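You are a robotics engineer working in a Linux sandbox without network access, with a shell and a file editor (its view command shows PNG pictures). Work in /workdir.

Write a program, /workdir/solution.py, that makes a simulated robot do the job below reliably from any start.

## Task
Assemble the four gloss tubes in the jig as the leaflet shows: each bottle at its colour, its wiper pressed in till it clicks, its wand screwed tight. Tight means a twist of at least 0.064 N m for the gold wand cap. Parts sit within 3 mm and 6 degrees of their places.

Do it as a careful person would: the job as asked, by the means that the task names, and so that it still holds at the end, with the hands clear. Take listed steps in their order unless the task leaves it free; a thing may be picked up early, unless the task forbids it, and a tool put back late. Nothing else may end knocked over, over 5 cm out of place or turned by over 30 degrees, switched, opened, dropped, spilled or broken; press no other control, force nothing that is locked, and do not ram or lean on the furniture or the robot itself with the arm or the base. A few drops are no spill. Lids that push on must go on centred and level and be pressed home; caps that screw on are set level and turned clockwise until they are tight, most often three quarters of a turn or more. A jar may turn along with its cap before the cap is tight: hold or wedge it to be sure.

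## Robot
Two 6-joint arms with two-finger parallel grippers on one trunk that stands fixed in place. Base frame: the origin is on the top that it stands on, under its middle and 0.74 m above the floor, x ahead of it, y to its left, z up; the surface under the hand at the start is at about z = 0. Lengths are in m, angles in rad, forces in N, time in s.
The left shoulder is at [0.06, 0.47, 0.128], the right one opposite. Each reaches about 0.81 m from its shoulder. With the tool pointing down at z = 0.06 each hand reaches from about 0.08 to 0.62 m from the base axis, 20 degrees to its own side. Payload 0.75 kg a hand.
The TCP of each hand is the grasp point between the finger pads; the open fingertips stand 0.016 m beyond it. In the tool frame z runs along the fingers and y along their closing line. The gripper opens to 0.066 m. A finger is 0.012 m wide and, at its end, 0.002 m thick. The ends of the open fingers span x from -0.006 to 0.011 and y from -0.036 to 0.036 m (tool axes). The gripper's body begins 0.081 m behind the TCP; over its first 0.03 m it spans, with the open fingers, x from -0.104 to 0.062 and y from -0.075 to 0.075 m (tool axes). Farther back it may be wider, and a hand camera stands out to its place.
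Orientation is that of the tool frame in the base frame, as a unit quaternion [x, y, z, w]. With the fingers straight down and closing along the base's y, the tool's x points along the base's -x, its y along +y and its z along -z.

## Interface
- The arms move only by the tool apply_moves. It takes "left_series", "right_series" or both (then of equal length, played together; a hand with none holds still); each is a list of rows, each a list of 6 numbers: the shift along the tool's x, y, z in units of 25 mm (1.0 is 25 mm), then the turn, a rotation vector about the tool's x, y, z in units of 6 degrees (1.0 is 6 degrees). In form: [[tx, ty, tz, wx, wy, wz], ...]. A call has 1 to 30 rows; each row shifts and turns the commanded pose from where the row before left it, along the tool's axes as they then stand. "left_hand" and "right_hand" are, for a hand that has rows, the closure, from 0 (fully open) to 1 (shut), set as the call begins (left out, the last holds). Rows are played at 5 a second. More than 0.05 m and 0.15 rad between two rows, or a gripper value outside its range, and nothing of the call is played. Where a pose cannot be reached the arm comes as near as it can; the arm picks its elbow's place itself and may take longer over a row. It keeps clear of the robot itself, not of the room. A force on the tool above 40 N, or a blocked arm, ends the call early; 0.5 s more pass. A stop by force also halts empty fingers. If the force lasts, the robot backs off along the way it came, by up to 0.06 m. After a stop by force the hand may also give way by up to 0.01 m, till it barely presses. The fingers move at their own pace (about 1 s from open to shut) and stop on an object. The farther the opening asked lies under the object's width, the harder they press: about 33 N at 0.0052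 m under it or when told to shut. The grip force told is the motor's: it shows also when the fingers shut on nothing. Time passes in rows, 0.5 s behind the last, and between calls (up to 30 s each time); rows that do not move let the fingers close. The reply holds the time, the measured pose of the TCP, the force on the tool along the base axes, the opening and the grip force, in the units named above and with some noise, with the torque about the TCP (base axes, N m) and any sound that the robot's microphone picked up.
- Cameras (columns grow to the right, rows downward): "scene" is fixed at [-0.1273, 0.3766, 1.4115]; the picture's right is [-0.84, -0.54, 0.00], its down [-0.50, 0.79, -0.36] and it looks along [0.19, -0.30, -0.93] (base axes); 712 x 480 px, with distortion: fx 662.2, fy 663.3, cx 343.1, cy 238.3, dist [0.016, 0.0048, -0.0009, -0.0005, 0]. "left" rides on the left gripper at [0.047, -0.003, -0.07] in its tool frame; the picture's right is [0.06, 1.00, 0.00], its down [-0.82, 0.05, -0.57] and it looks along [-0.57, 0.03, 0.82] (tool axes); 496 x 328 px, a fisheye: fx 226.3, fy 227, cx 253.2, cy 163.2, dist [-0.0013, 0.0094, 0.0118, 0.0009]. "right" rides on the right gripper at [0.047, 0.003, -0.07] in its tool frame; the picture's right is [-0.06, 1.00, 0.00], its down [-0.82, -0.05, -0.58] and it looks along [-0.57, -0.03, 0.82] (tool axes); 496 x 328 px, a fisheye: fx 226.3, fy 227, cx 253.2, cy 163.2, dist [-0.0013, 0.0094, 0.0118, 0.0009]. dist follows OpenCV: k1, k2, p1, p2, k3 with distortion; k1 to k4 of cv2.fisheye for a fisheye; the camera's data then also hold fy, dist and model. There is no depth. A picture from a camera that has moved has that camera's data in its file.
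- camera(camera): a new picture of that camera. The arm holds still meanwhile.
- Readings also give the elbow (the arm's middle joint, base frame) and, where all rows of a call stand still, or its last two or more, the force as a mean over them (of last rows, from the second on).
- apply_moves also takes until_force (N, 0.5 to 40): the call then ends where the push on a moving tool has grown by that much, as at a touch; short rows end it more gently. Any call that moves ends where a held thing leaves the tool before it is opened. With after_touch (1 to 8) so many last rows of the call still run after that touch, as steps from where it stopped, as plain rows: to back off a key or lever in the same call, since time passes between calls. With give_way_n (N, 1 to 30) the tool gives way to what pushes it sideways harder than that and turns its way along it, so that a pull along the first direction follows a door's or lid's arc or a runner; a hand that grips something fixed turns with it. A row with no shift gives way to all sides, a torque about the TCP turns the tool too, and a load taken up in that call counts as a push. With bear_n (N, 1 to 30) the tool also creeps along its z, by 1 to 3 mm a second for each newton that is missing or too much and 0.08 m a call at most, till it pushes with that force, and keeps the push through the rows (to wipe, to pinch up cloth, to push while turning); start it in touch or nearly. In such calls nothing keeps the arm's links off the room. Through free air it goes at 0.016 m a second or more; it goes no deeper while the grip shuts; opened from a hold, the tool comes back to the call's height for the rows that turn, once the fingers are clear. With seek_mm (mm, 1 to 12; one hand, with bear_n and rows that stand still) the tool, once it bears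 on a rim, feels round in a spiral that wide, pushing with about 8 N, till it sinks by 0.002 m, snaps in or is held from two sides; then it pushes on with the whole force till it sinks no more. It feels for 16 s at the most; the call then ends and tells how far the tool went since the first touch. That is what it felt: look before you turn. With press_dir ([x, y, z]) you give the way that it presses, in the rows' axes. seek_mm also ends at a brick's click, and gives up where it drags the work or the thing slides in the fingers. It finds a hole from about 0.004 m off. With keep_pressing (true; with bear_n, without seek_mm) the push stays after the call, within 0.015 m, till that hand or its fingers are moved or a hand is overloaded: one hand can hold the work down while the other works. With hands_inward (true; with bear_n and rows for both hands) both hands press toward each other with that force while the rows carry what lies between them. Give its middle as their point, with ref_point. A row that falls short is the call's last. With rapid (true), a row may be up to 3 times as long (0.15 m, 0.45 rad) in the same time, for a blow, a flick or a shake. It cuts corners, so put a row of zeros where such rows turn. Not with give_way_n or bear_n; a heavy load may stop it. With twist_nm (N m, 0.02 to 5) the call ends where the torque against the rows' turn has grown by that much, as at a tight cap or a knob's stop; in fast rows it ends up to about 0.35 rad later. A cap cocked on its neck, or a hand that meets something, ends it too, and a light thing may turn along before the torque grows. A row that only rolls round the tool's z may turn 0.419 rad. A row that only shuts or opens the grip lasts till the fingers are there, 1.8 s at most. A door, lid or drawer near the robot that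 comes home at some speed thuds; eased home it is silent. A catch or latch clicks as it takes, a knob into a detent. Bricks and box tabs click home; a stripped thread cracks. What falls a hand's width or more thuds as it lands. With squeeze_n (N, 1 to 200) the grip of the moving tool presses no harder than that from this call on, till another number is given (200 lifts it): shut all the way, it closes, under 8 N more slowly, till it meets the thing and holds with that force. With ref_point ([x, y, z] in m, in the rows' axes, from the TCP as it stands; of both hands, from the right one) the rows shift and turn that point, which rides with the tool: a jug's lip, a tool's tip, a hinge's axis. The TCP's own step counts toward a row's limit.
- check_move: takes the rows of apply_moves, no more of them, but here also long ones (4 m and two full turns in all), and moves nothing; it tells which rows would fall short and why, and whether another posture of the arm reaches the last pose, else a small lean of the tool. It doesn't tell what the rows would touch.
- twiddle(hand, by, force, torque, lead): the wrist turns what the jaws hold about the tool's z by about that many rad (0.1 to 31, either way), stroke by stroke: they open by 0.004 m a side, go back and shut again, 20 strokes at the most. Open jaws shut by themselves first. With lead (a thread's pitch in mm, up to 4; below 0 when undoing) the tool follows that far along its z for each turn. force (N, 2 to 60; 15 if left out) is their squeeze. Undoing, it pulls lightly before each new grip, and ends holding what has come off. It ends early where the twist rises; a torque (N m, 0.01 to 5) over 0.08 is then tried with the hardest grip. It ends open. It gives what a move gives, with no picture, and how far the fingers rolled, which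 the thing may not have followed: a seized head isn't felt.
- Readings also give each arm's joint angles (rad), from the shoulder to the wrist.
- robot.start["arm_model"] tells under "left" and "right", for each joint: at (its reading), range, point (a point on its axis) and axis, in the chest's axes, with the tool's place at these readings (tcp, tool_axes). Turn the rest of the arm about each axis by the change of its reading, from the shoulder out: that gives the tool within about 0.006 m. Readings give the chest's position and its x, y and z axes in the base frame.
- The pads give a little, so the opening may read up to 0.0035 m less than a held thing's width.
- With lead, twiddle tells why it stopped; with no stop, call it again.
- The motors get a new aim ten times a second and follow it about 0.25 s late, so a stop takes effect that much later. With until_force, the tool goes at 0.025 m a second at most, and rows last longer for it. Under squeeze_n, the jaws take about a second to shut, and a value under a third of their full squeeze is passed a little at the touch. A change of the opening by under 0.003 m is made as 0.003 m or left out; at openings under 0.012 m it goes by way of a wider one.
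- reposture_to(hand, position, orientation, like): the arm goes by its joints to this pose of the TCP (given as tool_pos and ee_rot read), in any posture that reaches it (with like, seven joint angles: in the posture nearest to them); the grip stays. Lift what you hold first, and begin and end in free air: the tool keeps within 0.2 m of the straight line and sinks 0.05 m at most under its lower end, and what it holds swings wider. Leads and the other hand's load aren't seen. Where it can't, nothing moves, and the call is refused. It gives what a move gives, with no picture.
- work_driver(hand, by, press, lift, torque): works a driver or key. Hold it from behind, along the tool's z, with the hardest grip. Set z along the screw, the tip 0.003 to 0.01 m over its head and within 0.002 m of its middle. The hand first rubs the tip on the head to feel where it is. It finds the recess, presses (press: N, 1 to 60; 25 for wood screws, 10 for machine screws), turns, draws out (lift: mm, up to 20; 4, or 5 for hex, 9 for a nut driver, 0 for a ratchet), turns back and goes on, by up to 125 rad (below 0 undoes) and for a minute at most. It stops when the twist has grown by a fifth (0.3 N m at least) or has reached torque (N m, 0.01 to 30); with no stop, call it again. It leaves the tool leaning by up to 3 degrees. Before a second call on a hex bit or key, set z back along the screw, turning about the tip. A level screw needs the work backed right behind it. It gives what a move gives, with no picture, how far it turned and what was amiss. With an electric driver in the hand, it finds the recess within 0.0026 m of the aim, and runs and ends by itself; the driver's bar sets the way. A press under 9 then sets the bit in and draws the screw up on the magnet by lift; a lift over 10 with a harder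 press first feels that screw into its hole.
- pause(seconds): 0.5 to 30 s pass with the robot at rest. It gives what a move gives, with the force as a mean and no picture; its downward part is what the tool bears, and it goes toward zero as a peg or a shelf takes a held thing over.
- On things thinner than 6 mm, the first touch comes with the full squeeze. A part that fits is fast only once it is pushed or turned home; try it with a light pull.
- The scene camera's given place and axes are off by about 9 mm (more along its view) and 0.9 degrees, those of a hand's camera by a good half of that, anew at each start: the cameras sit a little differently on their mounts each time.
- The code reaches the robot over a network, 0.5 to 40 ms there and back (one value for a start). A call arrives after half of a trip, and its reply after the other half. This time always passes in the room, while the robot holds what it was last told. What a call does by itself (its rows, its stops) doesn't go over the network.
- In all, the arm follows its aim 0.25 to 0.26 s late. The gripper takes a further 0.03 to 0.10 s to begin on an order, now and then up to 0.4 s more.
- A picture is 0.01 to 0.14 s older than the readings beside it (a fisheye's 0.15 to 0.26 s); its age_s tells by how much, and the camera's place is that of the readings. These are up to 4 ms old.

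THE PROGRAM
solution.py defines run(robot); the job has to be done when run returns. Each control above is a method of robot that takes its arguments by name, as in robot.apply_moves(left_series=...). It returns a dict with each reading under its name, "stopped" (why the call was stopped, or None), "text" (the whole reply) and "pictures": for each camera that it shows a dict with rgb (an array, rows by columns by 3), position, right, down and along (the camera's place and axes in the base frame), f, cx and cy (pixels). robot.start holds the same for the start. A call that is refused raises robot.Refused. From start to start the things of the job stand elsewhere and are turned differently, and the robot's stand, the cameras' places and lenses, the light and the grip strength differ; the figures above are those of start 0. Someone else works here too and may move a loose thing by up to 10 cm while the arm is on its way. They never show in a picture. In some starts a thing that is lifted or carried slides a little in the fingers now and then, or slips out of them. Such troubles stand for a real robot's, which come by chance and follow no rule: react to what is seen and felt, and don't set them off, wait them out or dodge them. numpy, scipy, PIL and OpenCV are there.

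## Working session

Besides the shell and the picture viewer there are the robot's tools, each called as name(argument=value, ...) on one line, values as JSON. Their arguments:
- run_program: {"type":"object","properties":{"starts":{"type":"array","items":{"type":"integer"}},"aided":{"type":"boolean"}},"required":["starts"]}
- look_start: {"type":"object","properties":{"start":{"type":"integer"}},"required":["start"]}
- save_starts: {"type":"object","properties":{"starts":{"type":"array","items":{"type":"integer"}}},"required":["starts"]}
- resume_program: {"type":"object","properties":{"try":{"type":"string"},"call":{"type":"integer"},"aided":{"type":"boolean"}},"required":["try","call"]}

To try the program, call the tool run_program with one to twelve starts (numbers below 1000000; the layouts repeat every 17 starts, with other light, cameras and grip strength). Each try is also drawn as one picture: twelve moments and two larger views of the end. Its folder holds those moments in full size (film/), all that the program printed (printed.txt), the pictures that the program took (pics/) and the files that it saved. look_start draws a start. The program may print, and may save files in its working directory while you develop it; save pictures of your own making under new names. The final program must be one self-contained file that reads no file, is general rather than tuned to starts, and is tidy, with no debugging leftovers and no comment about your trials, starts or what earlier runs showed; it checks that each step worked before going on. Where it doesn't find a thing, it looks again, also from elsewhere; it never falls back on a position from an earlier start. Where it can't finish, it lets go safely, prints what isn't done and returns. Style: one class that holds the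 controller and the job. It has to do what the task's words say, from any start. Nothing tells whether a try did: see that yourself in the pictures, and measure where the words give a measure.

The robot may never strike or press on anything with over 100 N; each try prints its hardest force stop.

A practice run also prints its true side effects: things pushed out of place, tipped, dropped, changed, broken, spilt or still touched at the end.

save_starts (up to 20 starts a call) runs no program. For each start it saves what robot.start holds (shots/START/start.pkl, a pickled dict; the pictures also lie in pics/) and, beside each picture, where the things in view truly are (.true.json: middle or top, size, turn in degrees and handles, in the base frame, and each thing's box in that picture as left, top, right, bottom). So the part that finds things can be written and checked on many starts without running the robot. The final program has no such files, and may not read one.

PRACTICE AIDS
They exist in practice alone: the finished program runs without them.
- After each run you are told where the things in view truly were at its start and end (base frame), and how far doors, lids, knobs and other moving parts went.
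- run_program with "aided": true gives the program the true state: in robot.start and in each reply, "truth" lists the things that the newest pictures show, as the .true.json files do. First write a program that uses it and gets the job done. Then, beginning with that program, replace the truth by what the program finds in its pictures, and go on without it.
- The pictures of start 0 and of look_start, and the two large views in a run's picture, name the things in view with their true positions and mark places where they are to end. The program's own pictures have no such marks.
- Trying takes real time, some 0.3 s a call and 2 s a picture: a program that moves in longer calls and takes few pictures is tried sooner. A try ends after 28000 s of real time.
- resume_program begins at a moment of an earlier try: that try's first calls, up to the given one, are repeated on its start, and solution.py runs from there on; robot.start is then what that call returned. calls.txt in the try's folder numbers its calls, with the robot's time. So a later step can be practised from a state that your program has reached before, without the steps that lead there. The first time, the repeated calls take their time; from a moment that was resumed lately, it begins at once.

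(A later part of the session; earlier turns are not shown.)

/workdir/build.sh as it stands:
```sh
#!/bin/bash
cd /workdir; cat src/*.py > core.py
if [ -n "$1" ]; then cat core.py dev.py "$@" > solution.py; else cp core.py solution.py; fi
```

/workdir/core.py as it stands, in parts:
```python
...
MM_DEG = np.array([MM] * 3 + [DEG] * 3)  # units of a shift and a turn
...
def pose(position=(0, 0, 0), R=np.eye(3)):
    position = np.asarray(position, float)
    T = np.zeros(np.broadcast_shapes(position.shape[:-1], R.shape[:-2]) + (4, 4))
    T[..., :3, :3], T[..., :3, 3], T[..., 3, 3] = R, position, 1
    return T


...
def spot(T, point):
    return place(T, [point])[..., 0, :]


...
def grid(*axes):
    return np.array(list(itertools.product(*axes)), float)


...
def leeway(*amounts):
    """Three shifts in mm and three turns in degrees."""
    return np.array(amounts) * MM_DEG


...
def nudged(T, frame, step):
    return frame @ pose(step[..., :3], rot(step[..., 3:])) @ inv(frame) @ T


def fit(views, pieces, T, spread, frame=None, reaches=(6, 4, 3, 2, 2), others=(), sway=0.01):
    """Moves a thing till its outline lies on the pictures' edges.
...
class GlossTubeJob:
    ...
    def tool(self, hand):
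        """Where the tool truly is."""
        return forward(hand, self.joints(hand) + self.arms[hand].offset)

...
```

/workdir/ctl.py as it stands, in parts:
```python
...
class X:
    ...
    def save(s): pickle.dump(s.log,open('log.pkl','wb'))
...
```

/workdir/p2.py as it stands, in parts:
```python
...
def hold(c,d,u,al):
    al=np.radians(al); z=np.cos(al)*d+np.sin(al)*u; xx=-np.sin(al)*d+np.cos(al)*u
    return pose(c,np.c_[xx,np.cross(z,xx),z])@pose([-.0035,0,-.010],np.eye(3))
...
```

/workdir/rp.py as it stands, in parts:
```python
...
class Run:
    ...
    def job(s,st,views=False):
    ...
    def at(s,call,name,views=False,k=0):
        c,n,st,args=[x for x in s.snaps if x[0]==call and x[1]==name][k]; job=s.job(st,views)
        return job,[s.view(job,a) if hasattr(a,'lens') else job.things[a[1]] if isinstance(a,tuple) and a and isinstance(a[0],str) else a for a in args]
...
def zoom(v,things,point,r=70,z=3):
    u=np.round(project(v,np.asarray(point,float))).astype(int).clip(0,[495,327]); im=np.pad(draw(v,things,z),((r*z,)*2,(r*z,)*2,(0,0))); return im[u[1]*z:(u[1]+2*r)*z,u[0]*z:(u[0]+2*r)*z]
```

run_program(starts=[105,106,107,108,109,110,111,112,113,114], aided=true)

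```text
start 105: the program ran to its end; ended at 1223 s after 930 calls; force stops 0; side effects: none; picture: runs/030_start105/film.png
truly, at the start (base frame, m): capping jig middle [0.268, 0.073, 0.017], turned -90.0 degrees; pink gloss bottle middle [0.383, 0.367, 0.037], turned -17.0 degrees; red gloss bottle middle [0.248, 0.468, 0.037], turned -122.0 degrees; orange gloss bottle middle [0.255, 0.291, 0.043], turned -85.0 degrees; purple gloss bottle middle [0.314, 0.36, 0.043], turned -85.0 degrees; neck wiper middle [0.164, -0.044, 0.006], turned -7.0 degrees; gold wand cap middle [0.404, 0.089, 0.012], turned 136.0 degrees; neck wiper middle [0.146, -0.172, 0.006], turned 100.0 degrees; gold wand cap middle [0.363, -0.292, 0.012], turned 128.0 degrees; neck wiper middle [0.152, -0.281, 0.006], turned -119.0 degrees; gold wand cap middle [0.367, -0.36, 0.011], turned 35.0 degrees; neck wiper middle [0.253, -0.276, 0.014], turned -90.0 degrees; gold wand cap middle [0.349, -0.131, 0.056], turned -136.0 degrees; wand rack middle [0.288, -0.198, 0.034], turned -90.0 degrees; gloss tube leaflet middle [0.534, 0.049, 0.133], turned -102.0 degrees; bottle board middle [0.285, 0.326, 0.008], turned -85.0 degrees
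truly, at the end (base frame, m): capping jig middle [0.268, 0.073, 0.017], turned -90.0 degrees; pink gloss bottle middle [0.276, 0.16, 0.047], turned -90.0 degrees; red gloss bottle middle [0.276, 0.102, 0.047], turned 180.0 degrees; orange gloss bottle middle [0.276, 0.044, 0.047], turned -91.0 degrees; purple gloss bottle middle [0.276, -0.014, 0.047], turned 179.0 degrees; gold wand cap middle [0.276, 0.102, 0.061], turned 59.0 degrees; gold wand cap middle [0.276, 0.16, 0.061], turned 128.0 degrees; gold wand cap middle [0.276, 0.044, 0.061], turned 97.0 degrees; gold wand cap middle [0.276, -0.014, 0.061], turned -91.0 degrees; bottle board middle [0.284, 0.326, 0.008], turned -85.0 degrees; wand rack middle [0.287, -0.198, 0.034], turned -90.0 degrees; black hose plug middle [0.421, -0.407, 0.007], turned 0.0 degrees; blue air hose middle [0.443, 0.441, 0.004]; black air hose middle [0.443, -0.295, 0.004]; black hose plug middle [0.465, -0.407, 0.007], turned 0.0 degrees; black hose plug middle [0.506, -0.407, 0.007], turned 0.0 degrees
The purple tube is finished.
The orange tube is finished.
The red tube is finished.
The pink tube is finished.

start 106: the program ran to its end; ended at 1355 s after 970 calls; force stops 0; side effects: none; picture: runs/030_start106/film.png
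truly, at the start (base frame, m): capping jig middle [0.268, 0.073, 0.017], turned -90.0 degrees; pink gloss bottle middle [0.354, 0.208, 0.037], turned 33.0 degrees; red gloss bottle middle [0.181, 0.391, 0.037], turned 62.0 degrees; orange gloss bottle middle [0.123, 0.296, 0.037], turned -2.0 degrees; purple gloss bottle middle [0.326, 0.357, 0.043], turned -88.0 degrees; neck wiper middle [0.16, -0.066, 0.006], turned 81.0 degrees; gold wand cap middle [0.283, -0.095, 0.011], turned 157.0 degrees; neck wiper middle [0.237, -0.2, 0.014], turned -176.0 degrees; gold wand cap middle [0.307, -0.365, 0.01], turned 144.0 degrees; neck wiper middle [0.151, -0.314, 0.006], turned 133.0 degrees; gold wand cap middle [0.371, -0.161, 0.011], turned -13.0 degrees; neck wiper middle [0.154, -0.234, 0.006], turned -95.0 degrees; gold wand cap middle [0.38, -0.336, 0.011], turned -95.0 degrees; gloss tube leaflet middle [0.539, 0.032, 0.133], turned -92.0 degrees; wand rack middle [0.288, -0.198, 0.034], turned -90.0 degrees; bottle board middle [0.295, 0.324, 0.008], turned -88.0 degrees
truly, at the end (base frame, m): capping jig middle [0.268, 0.073, 0.017], turned -90.0 degrees; pink gloss bottle middle [0.276, 0.16, 0.047], turned -1.0 degrees; red gloss bottle middle [0.276, 0.102, 0.047], turned 90.0 degrees; orange gloss bottle middle [0.276, 0.044, 0.047], turned -1.0 degrees; purple gloss bottle middle [0.276, -0.014, 0.047], turned 180.0 degrees; gold wand cap middle [0.276, 0.16, 0.061], turned 141.0 degrees; gold wand cap middle [0.276, -0.014, 0.061], turned -149.0 degrees; gold wand cap middle [0.276, 0.102, 0.061], turned -141.0 degrees; gold wand cap middle [0.276, 0.044, 0.061], turned -160.0 degrees; bottle board middle [0.295, 0.324, 0.008], turned -88.0 degrees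; wand rack middle [0.289, -0.196, 0.034], turned -90.0 degrees; black hose plug middle [0.421, -0.407, 0.007], turned 0.0 degrees; blue air hose middle [0.443, 0.44, 0.004]; black air hose middle [0.443, -0.295, 0.004]; black hose plug middle [0.465, -0.407, 0.007], turned 0.0 degrees; blue hose plug middle [0.421, 0.552, 0.007], turned 180.0 degrees
The purple tube is finished.
The orange tube is finished.
The red tube is finished.
The pink tube is finished.

start 107: the program ran to its end; ended at 1331 s after 962 calls; force stops 0; side effects: none; picture: runs/030_start107/film.png
truly, at the start (base frame, m): capping jig middle [0.218, 0.023, 0.017], turned -90.0 degrees; pink gloss bottle middle [0.331, 0.189, 0.037], turned -1.0 degrees; red gloss bottle middle [0.192, 0.301, 0.043], turned -83.0 degrees; orange gloss bottle middle [0.199, 0.238, 0.043], turned -83.0 degrees; purple gloss bottle middle [0.255, 0.309, 0.043], turned -83.0 degrees; neck wiper middle [0.133, -0.107, 0.006], turned 71.0 degrees; gold wand cap middle [0.372, -0.242, 0.011], turned 112.0 degrees; neck wiper middle [0.105, -0.231, 0.006], turned -34.0 degrees; gold wand cap middle [0.294, 0.096, 0.011], turned -30.0 degrees; neck wiper middle [0.108, -0.276, 0.006], turned -105.0 degrees; gold wand cap middle [0.1, -0.198, 0.011], turned 46.0 degrees; neck wiper middle [0.165, -0.301, 0.014], turned -167.0 degrees; gold wand cap middle [0.368, -0.093, 0.011], turned 30.0 degrees; gloss tube leaflet middle [0.482, 0.017, 0.133], turned -85.0 degrees; wand rack middle [0.214, -0.248, 0.034], turned -91.0 degrees; bottle board middle [0.227, 0.273, 0.008], turned -83.0 degrees
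truly, at the end (base frame, m): capping jig middle [0.218, 0.023, 0.017], turned -90.0 degrees; pink gloss bottle middle [0.226, 0.11, 0.047], turned -1.0 degrees; red gloss bottle middle [0.226, 0.052, 0.047], turned -91.0 degrees; orange gloss bottle middle [0.226, -0.006, 0.047], turned -90.0 degrees; purple gloss bottle middle [0.226, -0.064, 0.047], turned 180.0 degrees; gold wand cap middle [0.226, 0.11, 0.061], turned -85.0 degrees; gold wand cap middle [0.226, 0.052, 0.061], turned 36.0 degrees; gold wand cap middle [0.226, -0.006, 0.061], turned 158.0 degrees; gold wand cap middle [0.226, -0.064, 0.061], turned 68.0 degrees; wand rack middle [0.214, -0.248, 0.034], turned -91.0 degrees; bottle board middle [0.225, 0.276, 0.008], turned -83.0 degrees; blue air hose middle [0.393, 0.391, 0.004]; black air hose middle [0.393, -0.345, 0.004]; black hose plug middle [0.371, -0.457, 0.007], turned 0.0 degrees; blue hose plug middle [0.371, 0.502, 0.007], turned 180.0 degrees; black hose plug middle [0.415, -0.457, 0.007], turned 0.0 degrees
Setback: the wiper is not between the fingers
The purple tube is finished.
The orange tube is finished.
The red tube is finished.
The pink tube is finished.

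start 108: the program ran to its end; ended at 1385 s after 982 calls; force stops 0; side effects: none; picture: runs/030_start108/film.png
truly, at the start (base frame, m): capping jig middle [0.268, 0.073, 0.017], turned -90.0 degrees; pink gloss bottle middle [0.349, 0.194, 0.037], turned -95.0 degrees; red gloss bottle middle [0.256, 0.344, 0.043], turned -90.0 degrees; orange gloss bottle middle [0.122, 0.271, 0.037], turned 74.0 degrees; purple gloss bottle middle [0.32, 0.344, 0.043], turned -90.0 degrees; neck wiper middle [0.199, -0.134, 0.006], turned 152.0 degrees; gold wand cap middle [0.357, -0.347, 0.01], turned -25.0 degrees; neck wiper middle [0.253, -0.172, 0.014], turned -90.0 degrees; gold wand cap middle [0.268, -0.069, 0.01], turned 171.0 degrees; neck wiper middle [0.234, -0.253, 0.014], turned -32.0 degrees; gold wand cap middle [0.355, 0.11, 0.011], turned -30.0 degrees; neck wiper middle [0.25, -0.289, 0.014], turned 85.0 degrees; gold wand cap middle [0.284, -0.123, 0.019], turned 37.0 degrees; wand rack middle [0.288, -0.198, 0.034], turned -90.0 degrees; gloss tube leaflet middle [0.524, 0.062, 0.133], turned -99.0 degrees; black air hose middle [0.443, -0.295, 0.004]
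truly, at the end (base frame, m): capping jig middle [0.268, 0.073, 0.017], turned -90.0 degrees; pink gloss bottle middle [0.276, 0.16, 0.047], turned -90.0 degrees; red gloss bottle middle [0.276, 0.102, 0.047], turned -91.0 degrees; orange gloss bottle middle [0.276, 0.044, 0.047], turned 89.0 degrees; purple gloss bottle middle [0.276, -0.014, 0.047], turned 179.0 degrees; gold wand cap middle [0.276, 0.102, 0.061], turned -152.0 degrees; gold wand cap middle [0.276, 0.16, 0.061], turned -165.0 degrees; gold wand cap middle [0.276, 0.044, 0.061], turned -144.0 degrees; gold wand cap middle [0.276, -0.014, 0.061], turned -127.0 degrees; bottle board middle [0.287, 0.312, 0.008], turned -90.0 degrees; wand rack middle [0.288, -0.199, 0.034], turned -90.0 degrees; blue air hose middle [0.443, 0.44, 0.004]; black air hose middle [0.443, -0.295, 0.004]; blue hose plug middle [0.421, 0.552, 0.007], turned 180.0 degrees; blue air hose middle [0.528, 0.44, 0.004]; blue hose plug middle [0.465, 0.552, 0.007], turned -180.0 degrees
Setback: the wiper doesn't show straight in the purple tube
The purple tube is finished.
The orange tube is finished.
The red tube is finished.
The pink tube is finished.

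start 109: the program ran to its end; ended at 1361 s after 1047 calls; force stops 0; side effects: none; picture: runs/030_start109/film.png
truly, at the start (base frame, m): capping jig middle [0.318, 0.023, 0.017], turned -90.0 degrees; pink gloss bottle middle [0.395, 0.222, 0.043], turned -73.0 degrees; red gloss bottle middle [0.156, 0.335, 0.037], turned 28.0 degrees; orange gloss bottle middle [0.186, 0.165, 0.037], turned -43.0 degrees; purple gloss bottle middle [0.377, 0.283, 0.043], turned -73.0 degrees; neck wiper middle [0.14, -0.13, 0.006], turned -100.0 degrees; gold wand cap middle [0.421, -0.313, 0.011], turned 146.0 degrees; neck wiper middle [0.281, -0.204, 0.014], turned -171.0 degrees; gold wand cap middle [0.33, -0.386, 0.011], turned -66.0 degrees; neck wiper middle [0.165, -0.381, 0.006], turned -64.0 degrees; gold wand cap middle [0.415, -0.349, 0.011], turned 138.0 degrees; neck wiper middle [0.215, -0.284, 0.006], turned 53.0 degrees; gold wand cap middle [0.378, -0.04, 0.011], turned 144.0 degrees; wand rack middle [0.338, -0.248, 0.034], turned -90.0 degrees; black air hose middle [0.493, -0.345, 0.004]; gloss tube leaflet middle [0.573, 0.047, 0.133], turned -89.0 degrees
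truly, at the end (base frame, m): capping jig middle [0.318, 0.023, 0.017], turned -90.0 degrees; pink gloss bottle middle [0.326, 0.11, 0.047], turned -91.0 degrees; red gloss bottle middle [0.326, 0.052, 0.047], turned -91.0 degrees; orange gloss bottle middle [0.326, -0.006, 0.047], turned -1.0 degrees; purple gloss bottle middle [0.326, -0.064, 0.047], turned -91.0 degrees; gold wand cap middle [0.326, -0.006, 0.061], turned 177.0 degrees; gold wand cap middle [0.326, 0.11, 0.061], turned -161.0 degrees; gold wand cap middle [0.326, 0.052, 0.061], turned 52.0 degrees; gold wand cap middle [0.326, -0.064, 0.061], turned 160.0 degrees; wand rack middle [0.338, -0.248, 0.034], turned -90.0 degrees; bottle board middle [0.354, 0.243, 0.008], turned -73.0 degrees; black hose plug middle [0.471, -0.457, 0.007], turned 0.0 degrees; black air hose middle [0.493, -0.345, 0.004]; blue air hose middle [0.493, 0.391, 0.004]; blue hose plug middle [0.471, 0.502, 0.007], turned 180.0 degrees; black hose plug middle [0.515, -0.457, 0.007], turned 0.0 degrees
Setback: the red bottle doesn't go in
Setback: the wand is not where it was
The purple tube is finished.
The orange tube is finished.
The red tube is finished.
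The pink tube is finished.

start 110: the program ran to its end; ended at 1245 s after 925 calls; force stops 0; side effects: none; picture: runs/030_start110/film.png
truly, at the start (base frame, m): capping jig middle [0.268, 0.073, 0.017], turned -90.0 degrees; pink gloss bottle middle [0.372, 0.205, 0.037], turned -28.0 degrees; red gloss bottle middle [0.243, 0.342, 0.043], turned -79.0 degrees; orange gloss bottle middle [0.255, 0.279, 0.043], turned -79.0 degrees; purple gloss bottle middle [0.306, 0.354, 0.043], turned -79.0 degrees; neck wiper middle [0.153, -0.05, 0.006], turned -153.0 degrees; gold wand cap middle [0.405, -0.131, 0.011], turned -120.0 degrees; neck wiper middle [0.124, -0.318, 0.006], turned 58.0 degrees; gold wand cap middle [0.319, -0.313, 0.011], turned 89.0 degrees; neck wiper middle [0.154, -0.242, 0.006], turned -12.0 degrees; gold wand cap middle [0.379, 0.115, 0.01], turned 17.0 degrees; neck wiper middle [0.216, -0.276, 0.006], turned 87.0 degrees; gold wand cap middle [0.418, -0.053, 0.01], turned -82.0 degrees; gloss tube leaflet middle [0.538, 0.087, 0.133], turned -85.0 degrees; bottle board middle [0.281, 0.316, 0.008], turned -79.0 degrees; wand rack middle [0.288, -0.198, 0.034], turned -90.0 degrees
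truly, at the end (base frame, m): capping jig middle [0.268, 0.073, 0.017], turned -90.0 degrees; pink gloss bottle middle [0.276, 0.16, 0.047], turned -91.0 degrees; red gloss bottle middle [0.276, 0.102, 0.047], turned -90.0 degrees; orange gloss bottle middle [0.276, 0.044, 0.047], turned -91.0 degrees; purple gloss bottle middle [0.276, -0.014, 0.047], turned -180.0 degrees; gold wand cap middle [0.276, 0.044, 0.061], turned -86.0 degrees; gold wand cap middle [0.276, 0.102, 0.061], turned -143.0 degrees; gold wand cap middle [0.276, 0.16, 0.061], turned -159.0 degrees; gold wand cap middle [0.276, -0.014, 0.061], turned 149.0 degrees; bottle board middle [0.279, 0.317, 0.008], turned -79.0 degrees; wand rack middle [0.289, -0.198, 0.034], turned -90.0 degrees; black hose plug middle [0.421, -0.407, 0.007], turned 0.0 degrees; blue air hose middle [0.443, 0.441, 0.004]; black air hose middle [0.443, -0.295, 0.004]; black hose plug middle [0.465, -0.407, 0.007], turned 0.0 degrees; black hose plug middle [0.506, -0.407, 0.007], turned 0.0 degrees
The purple tube is finished.
The orange tube is finished.
The red tube is finished.
The pink tube is finished.

start 111: the program ran to its end; ended at 1373 s after 974 calls; force stops 0; side effects: none; picture: runs/030_start111/film.png
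truly, at the start (base frame, m): capping jig middle [0.168, 0.073, 0.017], turned -90.0 degrees; pink gloss bottle middle [0.22, 0.28, 0.043], turned -90.0 degrees; red gloss bottle middle [-0.038, 0.302, 0.037], turned 1.0 degrees; orange gloss bottle middle [0.053, 0.178, 0.037], turned -14.0 degrees; purple gloss bottle middle [0.22, 0.344, 0.043], turned -90.0 degrees; neck wiper middle [0.182, -0.149, 0.014], turned 81.0 degrees; gold wand cap middle [0.163, -0.257, 0.019], turned 144.0 degrees; neck wiper middle [0.087, -0.291, 0.006], turned 141.0 degrees; gold wand cap middle [0.284, -0.312, 0.011], turned -129.0 degrees; neck wiper middle [0.119, -0.333, 0.006], turned -160.0 degrees; gold wand cap middle [0.294, -0.1, 0.011], turned -28.0 degrees; neck wiper middle [0.019, -0.282, 0.006], turned -144.0 degrees; gold wand cap middle [0.317, -0.194, 0.011], turned 74.0 degrees; gloss tube leaflet middle [0.418, 0.077, 0.133], turned -86.0 degrees; wand rack middle [0.176, -0.2, 0.034], turned -88.0 degrees; black air hose middle [0.343, -0.295, 0.004]
truly, at the end (base frame, m): capping jig middle [0.168, 0.073, 0.017], turned -90.0 degrees; pink gloss bottle middle [0.176, 0.16, 0.047], turned -91.0 degrees; red gloss bottle middle [0.176, 0.102, 0.047], turned -1.0 degrees; orange gloss bottle middle [0.176, 0.044, 0.047], turned -1.0 degrees; purple gloss bottle middle [0.176, -0.014, 0.047], turned -91.0 degrees; gold wand cap middle [0.176, 0.16, 0.061], turned -153.0 degrees; gold wand cap middle [0.176, 0.102, 0.061], turned 21.0 degrees; gold wand cap middle [0.176, -0.014, 0.061], turned 70.0 degrees; gold wand cap middle [0.176, 0.044, 0.061], turned 69.0 degrees; black hose plug middle [0.321, -0.407, 0.007], turned 0.0 degrees; bottle board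 middle [0.188, 0.312, 0.008], turned -90.0 degrees; blue air hose middle [0.343, 0.44, 0.004]; black air hose middle [0.343, -0.295, 0.004]; black hose plug middle [0.365, -0.407, 0.007], turned 0.0 degrees; wand rack middle [0.176, -0.2, 0.034], turned -88.0 degrees; black hose plug middle [0.406, -0.407, 0.007], turned 0.0 degrees
The purple tube is finished.
The orange tube is finished.
The red tube is finished.
The pink tube is finished.

start 112: the program ran to its end; ended at 1290 s after 996 calls; force stops 0; side effects: none; picture: runs/030_start112/film.png
truly, at the start (base frame, m): capping jig middle [0.318, 0.023, 0.017], turned -90.0 degrees; pink gloss bottle middle [0.445, 0.148, 0.037], turned -85.0 degrees; red gloss bottle middle [0.306, 0.294, 0.043], turned -90.0 degrees; orange gloss bottle middle [0.306, 0.23, 0.043], turned -90.0 degrees; purple gloss bottle middle [0.37, 0.294, 0.043], turned -90.0 degrees; neck wiper middle [0.235, -0.181, 0.006], turned 16.0 degrees; gold wand cap middle [0.341, -0.142, 0.011], turned -33.0 degrees; neck wiper middle [0.191, -0.357, 0.006], turned -24.0 degrees; gold wand cap middle [0.445, -0.219, 0.01], turned 177.0 degrees; neck wiper middle [0.21, -0.225, 0.006], turned -49.0 degrees; gold wand cap middle [0.463, -0.304, 0.011], turned 79.0 degrees; neck wiper middle [0.205, -0.32, 0.006], turned 56.0 degrees; gold wand cap middle [0.427, -0.111, 0.01], turned 100.0 degrees; wand rack middle [0.338, -0.248, 0.034], turned -90.0 degrees; bottle board middle [0.338, 0.262, 0.008], turned -90.0 degrees; black air hose middle [0.493, -0.345, 0.004]
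truly, at the end (base frame, m): capping jig middle [0.318, 0.023, 0.017], turned -90.0 degrees; pink gloss bottle middle [0.326, 0.11, 0.047], turned -91.0 degrees; red gloss bottle middle [0.326, 0.053, 0.047], turned -180.0 degrees; orange gloss bottle middle [0.326, -0.006, 0.047], turned -90.0 degrees; purple gloss bottle middle [0.326, -0.064, 0.047], turned 179.0 degrees; gold wand cap middle [0.326, 0.11, 0.061], turned -127.0 degrees; gold wand cap middle [0.326, -0.006, 0.061], turned -180.0 degrees; gold wand cap middle [0.326, -0.064, 0.061], turned 63.0 degrees; gold wand cap middle [0.326, 0.053, 0.061], turned -148.0 degrees; bottle board middle [0.336, 0.263, 0.008], turned -90.0 degrees; wand rack middle [0.338, -0.249, 0.034], turned -90.0 degrees; blue air hose middle [0.493, 0.391, 0.004]; black hose plug middle [0.471, -0.457, 0.007], turned 1.0 degrees; black air hose middle [0.492, -0.345, 0.004]; blue hose plug middle [0.471, 0.502, 0.007], turned 180.0 degrees; black hose plug middle [0.515, -0.457, 0.007], turned 0.0 degrees
The purple tube is finished.
The orange tube is finished.
The red tube is finished.
The pink tube is finished.

start 113: the program ran to its end; ended at 1314 s after 938 calls; force stops 0; side effects: none; picture: runs/030_start113/film.png
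truly, at the start (base frame, m): capping jig middle [0.168, 0.073, 0.017], turned -90.0 degrees; pink gloss bottle middle [0.223, 0.282, 0.043], turned -87.0 degrees; red gloss bottle middle [-0.055, 0.32, 0.037], turned -115.0 degrees; orange gloss bottle middle [0.069, 0.208, 0.037], turned 131.0 degrees; purple gloss bottle middle [0.219, 0.345, 0.043], turned -87.0 degrees; neck wiper middle [0.07, -0.051, 0.006], turned 44.0 degrees; gold wand cap middle [0.111, 0.175, 0.01], turned 47.0 degrees; neck wiper middle [0.153, -0.172, 0.014], turned -90.0 degrees; gold wand cap middle [0.34, -0.248, 0.011], turned 28.0 degrees; neck wiper middle [0.068, -0.185, 0.006], turned 71.0 degrees; gold wand cap middle [0.087, -0.11, 0.01], turned -12.0 degrees; neck wiper middle [0.064, -0.294, 0.006], turned -155.0 degrees; gold wand cap middle [0.214, -0.352, 0.01], turned -4.0 degrees; gloss tube leaflet middle [0.431, 0.089, 0.133], turned -85.0 degrees; wand rack middle [0.188, -0.198, 0.034], turned -90.0 degrees; black air hose middle [0.343, -0.295, 0.004]
truly, at the end (base frame, m): capping jig middle [0.168, 0.073, 0.017], turned -90.0 degrees; pink gloss bottle middle [0.176, 0.16, 0.047], turned -91.0 degrees; red gloss bottle middle [0.176, 0.102, 0.047], turned -91.0 degrees; orange gloss bottle middle [0.176, 0.044, 0.047], turned 179.0 degrees; purple gloss bottle middle [0.176, -0.014, 0.047], turned -91.0 degrees; gold wand cap middle [0.176, 0.044, 0.061], turned 44.0 degrees; gold wand cap middle [0.176, -0.014, 0.061], turned -157.0 degrees; gold wand cap middle [0.176, 0.16, 0.061], turned 53.0 degrees; gold wand cap middle [0.176, 0.102, 0.061], turned -49.0 degrees; bottle board middle [0.188, 0.312, 0.008], turned -86.0 degrees; black hose plug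 middle [0.321, -0.407, 0.007], turned 0.0 degrees; blue air hose middle [0.343, 0.44, 0.004]; black air hose middle [0.343, -0.295, 0.004]; black hose plug middle [0.365, -0.407, 0.007], turned 0.0 degrees; wand rack middle [0.187, -0.198, 0.034], turned -90.0 degrees; black hose plug middle [0.406, -0.407, 0.007], turned 0.0 degrees
Setback: the wiper is not where it was
The purple tube is finished.
The orange tube is finished.
The red tube is finished.
The pink tube is finished.

start 114: the program ran to its end; ended at 1267 s after 919 calls; force stops 0; side effects: none; picture: runs/030_start114/film.png
truly, at the start (base frame, m): capping jig middle [0.268, 0.023, 0.017], turned -90.0 degrees; pink gloss bottle middle [0.347, 0.118, 0.037], turned 178.0 degrees; red gloss bottle middle [0.256, 0.294, 0.043], turned -90.0 degrees; orange gloss bottle middle [0.145, 0.072, 0.037], turned 76.0 degrees; purple gloss bottle middle [0.32, 0.294, 0.043], turned -90.0 degrees; neck wiper middle [0.278, -0.201, 0.014], turned 88.0 degrees; gold wand cap middle [0.274, -0.116, 0.011], turned 99.0 degrees; neck wiper middle [0.236, -0.258, 0.014], turned 33.0 degrees; gold wand cap middle [0.356, -0.315, 0.011], turned -6.0 degrees; neck wiper middle [0.18, -0.279, 0.006], turned -133.0 degrees; gold wand cap middle [0.352, -0.379, 0.01], turned 18.0 degrees; neck wiper middle [0.264, -0.338, 0.014], turned 77.0 degrees; gold wand cap middle [0.182, -0.161, 0.01], turned -128.0 degrees; gloss tube leaflet middle [0.527, 0.003, 0.133], turned -105.0 degrees; wand rack middle [0.288, -0.248, 0.034], turned -90.0 degrees; bottle board middle [0.288, 0.262, 0.008], turned -90.0 degrees
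truly, at the end (base frame, m): capping jig middle [0.268, 0.023, 0.017], turned -90.0 degrees; pink gloss bottle middle [0.276, 0.11, 0.047], turned -180.0 degrees; red gloss bottle middle [0.276, 0.052, 0.047], turned -90.0 degrees; orange gloss bottle middle [0.276, -0.006, 0.047], turned 89.0 degrees; purple gloss bottle middle [0.276, -0.064, 0.047], turned 179.0 degrees; gold wand cap middle [0.276, 0.052, 0.061], turned 99.0 degrees; gold wand cap middle [0.276, 0.11, 0.061], turned -104.0 degrees; gold wand cap middle [0.276, -0.006, 0.061], turned -129.0 degrees; gold wand cap middle [0.276, -0.064, 0.061], turned 75.0 degrees; wand rack middle [0.288, -0.248, 0.034], turned -90.0 degrees; bottle board middle [0.287, 0.262, 0.008], turned -90.0 degrees; black air hose middle [0.443, -0.345, 0.004]; blue air hose middle [0.443, 0.39, 0.004]; black hose plug middle [0.421, -0.457, 0.007], turned 0.0 degrees; blue hose plug middle [0.421, 0.502, 0.007], turned 180.0 degrees; black hose plug middle [0.465, -0.457, 0.007], turned 0.0 degrees
The purple tube is finished.
The orange tube is finished.
The red tube is finished.
The pink tube is finished.
```

```bash
cd /workdir && grep -E "!! advance" runs/030_start*/dev.txt | cut -c1-170; n=$(grep -n "doesn't go in" runs/030_start109/dev.txt | head -1 | cut -d: -f1); sed -n "$((n-75)),$((n+40))p" runs/030_start109/dev.txt | cut -c1-190
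```

```text
runs/030_start107/dev.txt: 341  482  210    !! advance the wiper is not between the fingers shares 
runs/030_start108/dev.txt: 247  369  178    !! advance the wiper doesn't show straight in the purple tube shares 
runs/030_start109/dev.txt: 260  354  173    !! advance the red bottle doesn't go in shares 
runs/030_start109/dev.txt: 585  782  299    !! advance the wand is not where it was shares 
runs/030_start113/dev.txt: 313  473  244    !! advance the wiper is not where it was shares 
 134  217  149    fetch orange
 134  217  150      take orange@[190. 164.  31.] left a14 h55 o44 lean14 side0 c0.5
 137  222  151        see_again orange True err [ 4.3 -1.3 -0.6] tilt 0/0 yaw -1.4 sh 0.71/130 last 0.65/128 n27
 139  226  152        settle [ 0.1  0.1  0.7  0.1 -0.1  0.2] 
 141  227  153        see_again orange True err [ 3.9 -1.7 -1. ] tilt 0/0 yaw -0.7 sh 0.70/128 last 0.40/129 n27
 142  229  153        settle [-0.5  0.1 -1.1  0.   0.  -0.3] 
 143  230  153        push True [-0.  -1.4 -1.1] F [-0.7 -0.6  2.7]
 145  232  153        settle [ 1.   0.6  0.4  0.6 -0.1  0.1] 
 147  234  153        fingers 0 -> 23.0 
 151  238  155    see_in_hand True orange slid [ 1.8  0.  -0.1] [ 0.3  0.6 -0.3] | err [ 5.2 -1.9  0.2] tilt 1/1 yaw -0.1 w23.0 sh 0.78/110 last 0.77/110 n64
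 151  238  155    see_tube orange err [ 5.3 -1.6  0.5] tilt 0/0 yaw 0.1 sh 0.92/58 last 0.90/58 n10
 154  244  155    settle [-0.6  0.2 -0.  -0.2 -0.   0.1] 
 156  245  157    see_in_hand True orange slid [1.5 0.  0.5] [ 0.1  1.1 -0.5] | err [ 5.2 -1.4 -0.4] tilt 1/0 yaw 0.2 w23.0 sh 0.75/110 last 0.74/110 n64
 156  245  158    see_tube orange err [ 5.5 -1.4  0.6] tilt 0/0 yaw 0.1 sh 0.73/84 last 0.72/83 n10
 156  245  158    lower left
 158  249  158      settle [ 0.1 -0.6  0.9 -0.3 -0.1  0.3] 
 160  250  158      settle [-0.2 -0.4  1.7  0.2 -0.   0. ] 
 161  251  158      push True [-0.4  0.1 -3. ] F [-1.9  0.5  7.8]
 162  252  158      push True [-0.3  0.   0.4] F [-0.2 -1.8  2.9]
 163  253  158      push True [-0.2  0.  -1. ] F [ 0.8 -2.2  2.9]
 164  254  158      push True [-0.2  0.1 -2.4] F [ 0.5 -0.9 11.2]
 166  256  158    fingers 44 -> 44.1 
 169  258  159    see_tube orange err [ 5.1 -0.9  0. ] tilt 0/0 yaw 0.4 sh 0.71/295 last 0.61/106 n11
 169  258  159    seated orange 1 True sh 0.59/106 last 0.59/106 n1
 169  258  159  advance red
 169  258  159    fetch red
 169  258  160      take red@[158. 333.  31.] left a28 h55 o34 lean28 side0 c1.1
 172  263  161        see_again red True err [ 1.6 -2.9 -0.5] tilt 0/0 yaw 1.2 sh 0.67/80 last 0.27/80 n27
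 173  266  161        settle [-1.1  0.1 -0.2  0.1  0.5 -0.2] 
 175  267  162        see_again red True err [ 1.8 -2.6 -0.5] tilt 0/0 yaw 0.6 sh 0.64/80 last 0.33/80 n27
 177  270  162        settle [0.2 0.6 0.2 0.2 0.2 0.2] 
 178  271  162        push True [-1.8  0.9 -2.1] F [-0.3 -0.4  3.5]
 179  272  162        settle [-0.1 -0.4  0.8  0.2  0.2  0.1] 
 181  273  162        fingers 0 -> 23.0 
 185  280  164    see_in_hand True red slid [-1.2 -0.1  1.1] [-0.4  0.5  0.1] | err [ 4.5 -0.5  0.6] tilt 1/2 yaw -0.2 w23.0 sh 0.55/62 last 0.55/62 n64
 185  280  165    see_tube red err [ 5.1 -0.9  0.3] tilt 0/0 yaw 0.3 sh 0.73/252 last 0.46/232 n10
 187  285  165    settle [-0.6 -0.8  2.  -0.3 -0.2  0.2] 
 189  286  167    see_in_hand True red slid [-7.1  0.1  1.5] [ -0.2 -18.3   0.3] | err [-6.5 -1.4 -1.5] tilt 19/1 yaw 0.2 w23.0 sh 0.72/63 last 0.71/65 n64
 189  286  168    see_tube red err [ 5.1 -1.1  0.4] tilt 0/0 yaw 0.4 sh 0.68/251 last 0.68/251 n10
 190  290  168    settle [-0.4  0.5  0.7 -0.  -0.2 -0.1] 
 192  291  169    see_in_hand True red slid [-1.1 -0.2  0.7] [-0.3  0.1 -0. ] | err [ 4.7 -0.8  0.5] tilt 18/20 yaw 0.6 w23.0 sh 0.67/62 last 0.67/62 n64
 192  291  170    see_tube red err [ 5.2 -0.8  0.3] tilt 0/0 yaw 0.4 sh 0.75/156 last 0.73/156 n10
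 193  295  170    settle [ 0.8  0.6 -0.3 -0.1  0.1  0.3] 
 195  296  172    see_in_hand True red slid [-6.9 -0.   1.7] [ -0.1 -17.4   0.2] | err [-6.3 -0.9 -2. ] tilt 18/1 yaw 0.1 w23.0 sh 0.67/63 last 0.67/63 n64
 195  296  172    see_tube red err [ 4.9 -1.   0.3] tilt 0/0 yaw 0.4 sh 0.69/252 last 0.69/252 n10
 196  299  172    settle [ 1.4  1.   1.   0.3 -0.5 -0.1] 
 196  299  172    lower left
 200  302  173      settle [ 0.2 -0.2  0.1  0.1  0.2  0.2] 
 203  304  173      settle [-0.9 -0.8  1.  -0.1  0.4  0.4] 
 204  305  173      push True [-0.  -0.6 -1. ] F [-2.   3.6  7.2]
 205  306  173      push True [ 0.3  0.  -7.1] F [-3.2  2.4 11.7]
 212  312  173      settle [ 0.1  0.9  0.9 -0.2 -0.7 -0.5] 
 215  314  173      settle [-0.6  0.   0.3 -0.   0.3  0.2] 
 216  315  173      push True [-0.7  1.  -1.7] F [-1.   5.8  5.8]
 217  316  173      push True [-1.4  1.6 -7.8] F [-2.8  2.6 10.7]
 220  319  173      settle [-0.5 -0.3  1.1 -0.5  0.1  0.2] 
 221  320  173      settle [-0.4  0.6 -1.6  0.2  0.3  0. ] 
 222  321  173      push True [-0.1 -0.1 -0. ] F [-1.3  1.4  4.3]
 223  322  173      push True [-0.   0.6 -6.1] F [-4.4  1.4 10.1]
 227  325  173      settle [ 0.4 -0.1 -0.2 -0.1 -0.  -0.4] 
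 229  327  173      settle [-0.2 -0.7  2.  -0.   0.2  0. ] 
 230  328  173      push True [-0.7  0.7 -1.5] F [-2.   0.6  4.9]
 231  329  173      push True [-0.7  0.7 -7.6] F [-4.   2.2 10.4]
 235  332  173      settle [-0.2  0.3 -0.1  0.1  0.4  0.1] 
 239  335  173      settle [-0.5 -1.7  1.6 -0.6 -0.5 -0.2] 
 240  336  173      push True [-1.  -0.2 -1.1] F [ 0.3 -1.2  3.8]
 241  337  173      push True [-1.3  0.1 -6.9] F [-4.5  4.6 10.4]
 245  341  173      settle [-0.1  0.5 -0.7 -0.  -0.1 -0.1] 
 246  342  173      settle [-0.3 -0.1 -1.7 -0.   0.1  0.1] 
 247  343  173      push True [-0.9  0.8 -1.1] F [-0.2 -2.   2.4]
 248  344  173      push True [-1.3  1.6 -6.8] F [-4.1 -0.1  9.9]
 255  349  173      settle [-0.4 -0.5  0.1 -0.4  0.1 -0.4] 
 256  350  173      settle [-0.7  0.8  0.2 -0.2  0.1 -0.1] 
 257  351  173      push True [-0.6  0.2 -1.3] F [-4.2  0.8 12.4]
 258  352  173      push True [-2.1  0.9 -7.3] F [-4.5  2.  15. ]
 260  354  173    !! advance the red bottle doesn't go in shares 
 260  354  173  recover
 261  356  173  advance red
 261  356  173    put_down left
 264  359  175      see_in_hand True red slid [-0.2 -0.1 -2.2] [-0.1 -5.   0.1] | err [ 1.8 -0.2  3.2] tilt 12/16 yaw -0.0 w23.0 sh 0.57/60 last 0.55/61 n64
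 269  366  175      settle [-0.9  1.6 -1.6  0.9  0.3  0.5] 
 270  367  175      push True [-1.4  1.  -6.3] F [-1.4  4.1  7.3]
 272  369  175      fingers 34 -> 34.3 
 285  381  178      take_stock missing [] hints [] sh 0.70/482 last 0.66/480 n3
 285  381  178    fetch red
 285  381  178      take red@[427.  59.  31.] left a14 h55 o34 lean14 side0 c0.5
 288  386  179        see_again red True err [ 4.8 -1.6 -0.7] tilt 0/0 yaw 0.0 sh 0.71/130 last 0.26/133 n27
 289  388  179        fingers 44 -> 44.1 
 290  390  179        settle [-0.2 -1.  -0.3  0.1 -0.4 -0.2] 
 292  391  180        see_again red True err [ 4.8 -1.9 -0.8] tilt 0/0 yaw -0.4 sh 0.72/128 last 0.33/128 n27
 297  395  180        settle [-1.1  0.1 -1.9  0.3  0.7 -0.2] 
 298  396  180        push True [-0.4 -0.8  1.7] F [ 1.  -0.6  2.8]
 299  397  180        settle [ 0.1  0.4  0.7 -0.2 -0.   0. ] 
 301  399  180        fingers 0 -> 23.0 
 305  404  183    see_in_hand True red slid [-0.3 -0.  -0.9] [-0.2  0.2 -1.1] | err [ 4.3 -3.2 -1. ] tilt 1/0 yaw 0.3 w23.0 sh 0.79/109 last 0.79/109 n64
 308  409  185    see_in_hand True red slid [ 0.  -0.  -1.5] [-0.1 -0.1 -0.7] | err [ 4.4 -1.2  0.4] tilt 0/0 yaw 0.0 w23.0 sh 0.71/109 last 0.71/109 n64
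 308  409  185    see_tube red err [ 4.9 -1.3  0.4] tilt 0/0 yaw 0.3 sh 0.86/89 last 0.86/89 n10
 309  413  185    settle [-0.5 -0.  -0.2  0.1 -0.  -0.3] 
 311  414  187    see_in_hand True red slid [ 0.  -0.  -1.4] [-0.1 -0.1 -0.9] | err [ 4.1 -1.4  0.5] tilt 0/0 yaw 0.8 w23.0 sh 0.77/109 last 0.76/109 n64
 311  414  187    see_tube red err [ 4.8 -1.   0.5] tilt 0/0 yaw 0.4 sh 0.76/196 last 0.76/195 n10
 311  414  187    lower left
 314  418  187      settle [ 0.6 -0.2 -0.9  0.1 -0.1  0. ] 
 315  418  187      settle [ 0.8  0.7  0.1  0.  -0.2 -0.2] 
 316  420  187      push True [ 0.3  0.6 -1. ] F [ 1.5 -1.5  2.1]
 317  420  187      push True [ 0.2  0.4 -1.1] F [ 1.4 -0.8  3.2]
 318  421  188      push True [ 0.   0.2 -1.6] F [ 1.9 -1.3  3.6]
 319  422  188      push True [ 0.2  0.1 -2.6] F [-0.3  0.4  8.5]
 321  424  188    fingers 44 -> 44.1 
 324  426  189    see_tube red err [ 4.4 -0.7 -0.1] tilt 0/0 yaw 0.2 sh 0.74/434 last 0.57/106 n11
 324  426  189    seated red 1 True sh 0.57/106 last 0.57/106 n1
 324  426  189  advance pink
 324  426  189    fetch pink
 324  426  189      take pink@[399. 221.  37.] left a0 h55 o44 lean0 side0 c0.1
 327  430  190        see_again pink True err [ 3.3 -1.1 -0.6] tilt 0/0 yaw 0.4 sh 0.60/84 last 0.33/93 n27
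 328  433  191        settle [ 0.3 -0.7  0.3 -0.1 -0.1 -0.2] 
 330  434  192        see_again pink True err [ 3.8 -1.4 -0.5] tilt 0/0 yaw 1.1 sh 0.59/106 last 0.18/110 n27
```

```bash
cd /workdir && cat b4.py | head -30; cat c7.py | head -40
```

```text
import glob,pickle,re,numpy as np
from core import *
np.set_printoptions(precision=2,suppress=True,linewidth=220)
rows=[]
def cap(log,c,colour):
    T=log[c][2]['truth']; b=[t for t in T if colour in t['name']][0]
    k=min((t for t in T if 'wand cap' in t['name']),key=lambda t:norm(np.subtract(t['centre'],b['centre'])[:2]))
    return k['yaw']-b['yaw'],k['centre'][2],k['foot_top_z'][1]
for d in sorted(glob.glob('runs/023_start*')):
    log=pickle.load(open(d+'/log.pkl','rb')); lines=open(d+'/dev.txt').read().split('\n')
    cur=None
    for l in lines:
        p=l.split()
        if len(p)<4: continue
        if p[3]=='screw': cur=dict(run=d[5:],colour=p[4],rolls=[],shut=[],fr=[])
        if cur and p[3]=='see_tube' and not cur['shut']: cur['first']=int(p[0])
        if cur and p[3]=='roll':
            cur['rolls'].append((int(p[0]),float(p[4])))
            if p[4]=='0.05': cur['fr'].append(int(p[0]))
        if cur and p[3]=='fingers' and p[4]=='0': cur['shut'].append(int(p[0]))
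        if cur and p[3]=='cap_is_down':
            R=[c for c,a in cur['rolls'] if c>cur['shut'][-1]]
            hand='left' if 'left_series' in log[R[-1]][1] else 'right'
            g=lambda c,k:np.array(log[c][2][hand+k])
            fr=np.array([g(c,'_moment')[2] for c in cur['fr']])
            tw=np.array([g(c,'_moment')[2] for c in R])-fr.mean()
            st=[a for c,a in cur['rolls'] if c>cur['shut'][-1]]
            try: a,b=cap(log,cur['first'],cur['colour']),cap(log,int(p[0]),cur['colour'])
            except Exception: cur=None; continue
            tot=(a[0]-b[0]+180)%360-180+720
import glob,re,pickle,numpy as np
from core import *
np.set_printoptions(precision=1,suppress=True,linewidth=200)
rows=[]
for d in sorted(sum((glob.glob('runs/%s_start*'%r) for r in ('016','018','020','023')),[])):
    L=open(d+'/dev.txt').read().split('\n'); cur=None; kind=None; log=pickle.load(open(d+'/log.pkl','rb'))
    for l in L:
        p=l.split()
        if len(p)<4: continue
        if p[3]=='take': take=' '.join(p[-7:])
        if p[3]=='see_in_hand': kind=p[5]
        if p[3]=='lower': cur=dict(run=d[5:8]+d[14:],call=p[0],hand=p[4],kind=kind,pushes=[],take=take)
        if cur and p[3]=='push':
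            v=re.findall(r'\[([^\]]*)\]',l); cur['pushes'].append([np.array(x.split(),float) for x in v])
            r=log[int(p[0])][2]; h=cur['hand']
            cur['q']=inverse(h,pose(r[h+'_tool_pos'],Rotation.from_quat(r[h+'_ee_rot']).as_matrix()))
        if cur and p[3] in('fingers','!!'): rows.append(cur); cur=None
for kinds,n in ((COLOURS,4),(('wiper',),2),(('wand',),6)):
    R=[r for r in rows if r['kind'] in kinds]; print(kinds,len(R))
    e=np.array([r['q'][2] for r in R]); extra=np.array([len(r['pushes'])>n for r in R]); F=np.array([max(norm(p[1]) for p in r['pushes']) for r in R])
    for a,b in zip((0,.7,.85,1,1.2,1.5,2),(.7,.85,1,1.2,1.5,2,3)):
        m=(e>=a)&(e<b)
        if m.any(): print('  elbow',a,b,'n',m.sum(),'retries',extra[m].sum(),'F %.0f'%F[m].mean())
    if n==4:
        for r in R:
            if len(r['pushes'])>n or r['q'][2]<1: print('    ',r['run'],r['call'],r['kind'],r['take'],'elbow %.2f'%r['q'][2],[p[0][2] for p in r['pushes']].__repr__().replace('np.float64',''))
```

```bash
cd /workdir && cat rp.py | head -60; cat vz.py | head -30
```

```text
"offline: rebuild the job at a snapshot of a run"
import pickle,glob,numpy as np,cv2,util,copy
from PIL import Image
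from core import *
from vz import draw
np.set_printoptions(precision=2,suppress=True,linewidth=200)
class Dummy:
    class Refused(Exception): pass
class Run:
    def __init__(s,name):
        s.dir=glob.glob('/workdir/runs/%s'%name)[0]; s.log=pickle.load(open(s.dir+'/log.pkl','rb')); s.snaps=pickle.load(open(s.dir+'/snaps.pkl','rb'))
        F=sorted((f for f in glob.glob(s.dir+'/pics/*.png') if '/000_' not in f),key=lambda f:int(f.split('/')[-1].split('_')[0])); C=[i for i,e in enumerate(s.log) if e[0]=='camera']
        assert len(F)==len(C),(len(F),len(C)); s.files=dict(zip(C,F))
    def rgb(s,call): return np.array(Image.open(s.files[call]).convert('RGB'))
    def view(s,job,v):
        v=Record(**vars(v)); v.lens={**v.lens,'rgb':s.rgb(v.lens['call'])}; job.develop(v); return v
    def truth(s,call): return s.log[call][2].get('truth')
    def job(s,st,views=False):
        r=Dummy(); r.start=s.log[0][2]; job=GlossTubeJob(r); st=copy.deepcopy(st); job.reading=st['reading']
        th=lambda d:Record(**d,pieces=SHAPES[d['kind']])
        for h,a in st['arms'].items(): job.arms[h]=Record(**{**a,'held':th(a['held']) if a['held'] else None})
        job.things=[th(t) for t in st['things']]; job.jig=job.things[0]
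        for c,k in st['stages'].items(): job.set_stage(c,k)
        job.fixtures=FIXTURES+(UNSEEN if st.get('unseen',not st.get('fixtures')) else [wall(st['fixtures']*1e3-150)] if st.get('fixtures') else []); job.clutter=st.get('clutter',job.clutter).astype(float); job.tries=st['tries']; job.hints=st['hints']
        job.views=[s.view(job,v) for v in st['views']] if views else []
        return job
    def at(s,call,name,views=False,k=0):
        c,n,st,args=[x for x in s.snaps if x[0]==call and x[1]==name][k]; job=s.job(st,views)
        return job,[s.view(job,a) if hasattr(a,'lens') else job.things[a[1]] if isinstance(a,tuple) and a and isinstance(a[0],str) else a for a in args]
    def calls(s,name): return [x[0] for x in s.snaps if x[1]==name]
def zoom(v,things,point,r=70,z=3):
    u=np.round(project(v,np.asarray(point,float))).astype(int).clip(0,[495,327]); im=np.pad(draw(v,things,z),((r*z,)*2,(r*z,)*2,(0,0))); return im[u[1]*z:(u[1]+2*r)*z,u[0]*z:(u[0]+2*r)*z]
import numpy as np, cv2, importlib, data, util
from core import *
np.set_printoptions(precision=2,suppress=True,linewidth=200)
def draw(view,things,z=2,box=None):
    im=cv2.resize(np.clip(view.lens['rgb']*(0.6+0.4*view.clear[...,None]/ONE),0,255).astype('u1'),None,fx=z,fy=z,interpolation=cv2.INTER_CUBIC)
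    for pieces,T in things:
        for u in outline(view,pieces,T)[1]: cv2.circle(im,tuple(np.round(((u+.5)*z-.5)*8).astype(int).tolist()),6,(255,255,0),-1,cv2.LINE_AA,3)
    return im
def rq(h,r): return inverse(h,pose(r[h+'_tool_pos'],Rotation.from_quat(r[h+'_ee_rot']).as_matrix()))
def pq(h,p): return inverse(h,pose(p['position'],Rotation.from_matrix(np.array([p['right'],p['down'],p['along']]).T).as_matrix())@inv(CAMERA_MOUNT[h]))
import pickle
def calibrated(s,truthjig=True):
    from t6 import root
    C=pickle.load(open(f'viz/cal{s}.pkl','rb')); st,V,T=data.load(s); Jt=[t for t in T if 'jig' in t['name']][0]; J=pose([*Jt['centre'][:2],0]); views=[]
    A,_=pickle.load(open(f'viz/bun{s}.pkl','rb'))
    for h in SIDE:
        M,ff,b,L=C[h]; O=[(q,P,f,root(inv(inv(f.known+np.eye(6))+np.diag(np.array([.3*MM]*3+[.06*DEG]*3)**2)))) for q,P,f in L if f and f.share>.7 and f.shown>100]
        def res(x):
            r=[]
            for q,P,f,W in O:
                T=P@inv(forward(h,q+x[:6])@M@pose(x[6:9],rot(x[9:12])))@J; r.append(W@np.r_[T[:3,3]-f.pose[:3,3],rotvec(T[:3,:3]@f.pose[:3,:3].T)])
            return np.concatenate(r+[x[:6]/np.array([.02,.02,.02,.06,.03,.06]),root(ff.known+np.diag(np.array([5*MM]*3+[.35*DEG]*3)**-2))@x[6:12]])
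        if truthjig: x=least_squares(res,np.zeros(12),x_scale=.01,loss='soft_l1').x; off,M=x[:6],M@pose(x[6:9],rot(x[9:12]))
        else: off,M=A[h]
        for (hh,p,r,t) in [v for v in V if v[0]==h]:
            v=Record(**picture_of(p,b)); v.pose=forward(h,rq(h,r)+off)@M; v.clear=clear_pixels(v,M,.066); v.hand=h; views.append(v)
    return views,T
def tpose(T,key):
    t=[t for t in T if key in t['name']][0]; return pose([*t['centre'][:2],0],turn(Z,(t['yaw']+90)*DEG))
CAL3={'left':([-.0042,-.0059,.0071,.027,-.0139,-.0619],[4.2,1.2,-3.5]),'right':([.0203,.0043,-.0076,-.0492,0,-.0723],[5.6,-2.2,-5.7])}
```

```bash
cd /workdir && ./build.sh && cat > c16.py <<'E'
from rp import *
out=[]
for run,calls in (('030_start109',(185,189,195)),('023_start92',(220,))):
    R=Run(run)
    for c in calls:
        job,(v,*_)=R.at(c,'see_in_hand'); h=job.arms[v.hand].held; T=v.tool@h.grip; frame=v.tool@pose(h.hold.point); spread=leeway(2,0.7,2,1,2,1.5)
        near,*others=[fit([v],h.pieces,g,spread,frame,(7,5,3,2,2)) for g in nudged(T,frame,grid((0,-6,6),[0],(0,-6,6),[0],(0,-9,9,-18,18,-27,27),[0])*MM_DEG)]
        far=max(others,key=lambda x:x.shown*(x.share-1/3)); print(run,c,near.share,near.shown,far.share,far.shown)
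        p=spot(T,[0,0,.062])
        out.append(np.vstack([zoom(v,[(h.pieces,x.pose)],p,65,3) for x in (near,far)]))
Image.fromarray(np.hstack(out)).save('viz/c16.png')
E
OMP_NUM_THREADS=1 python3 c16.py
```

```text
030_start109 185 0.5520833 62 0.5236209 66
030_start109 189 0.5833333 62 0.7210478 63
030_start109 195 0.5415112 62 0.6692708 63
023_start92 220 0.50590795 62 0.5966283 71
```

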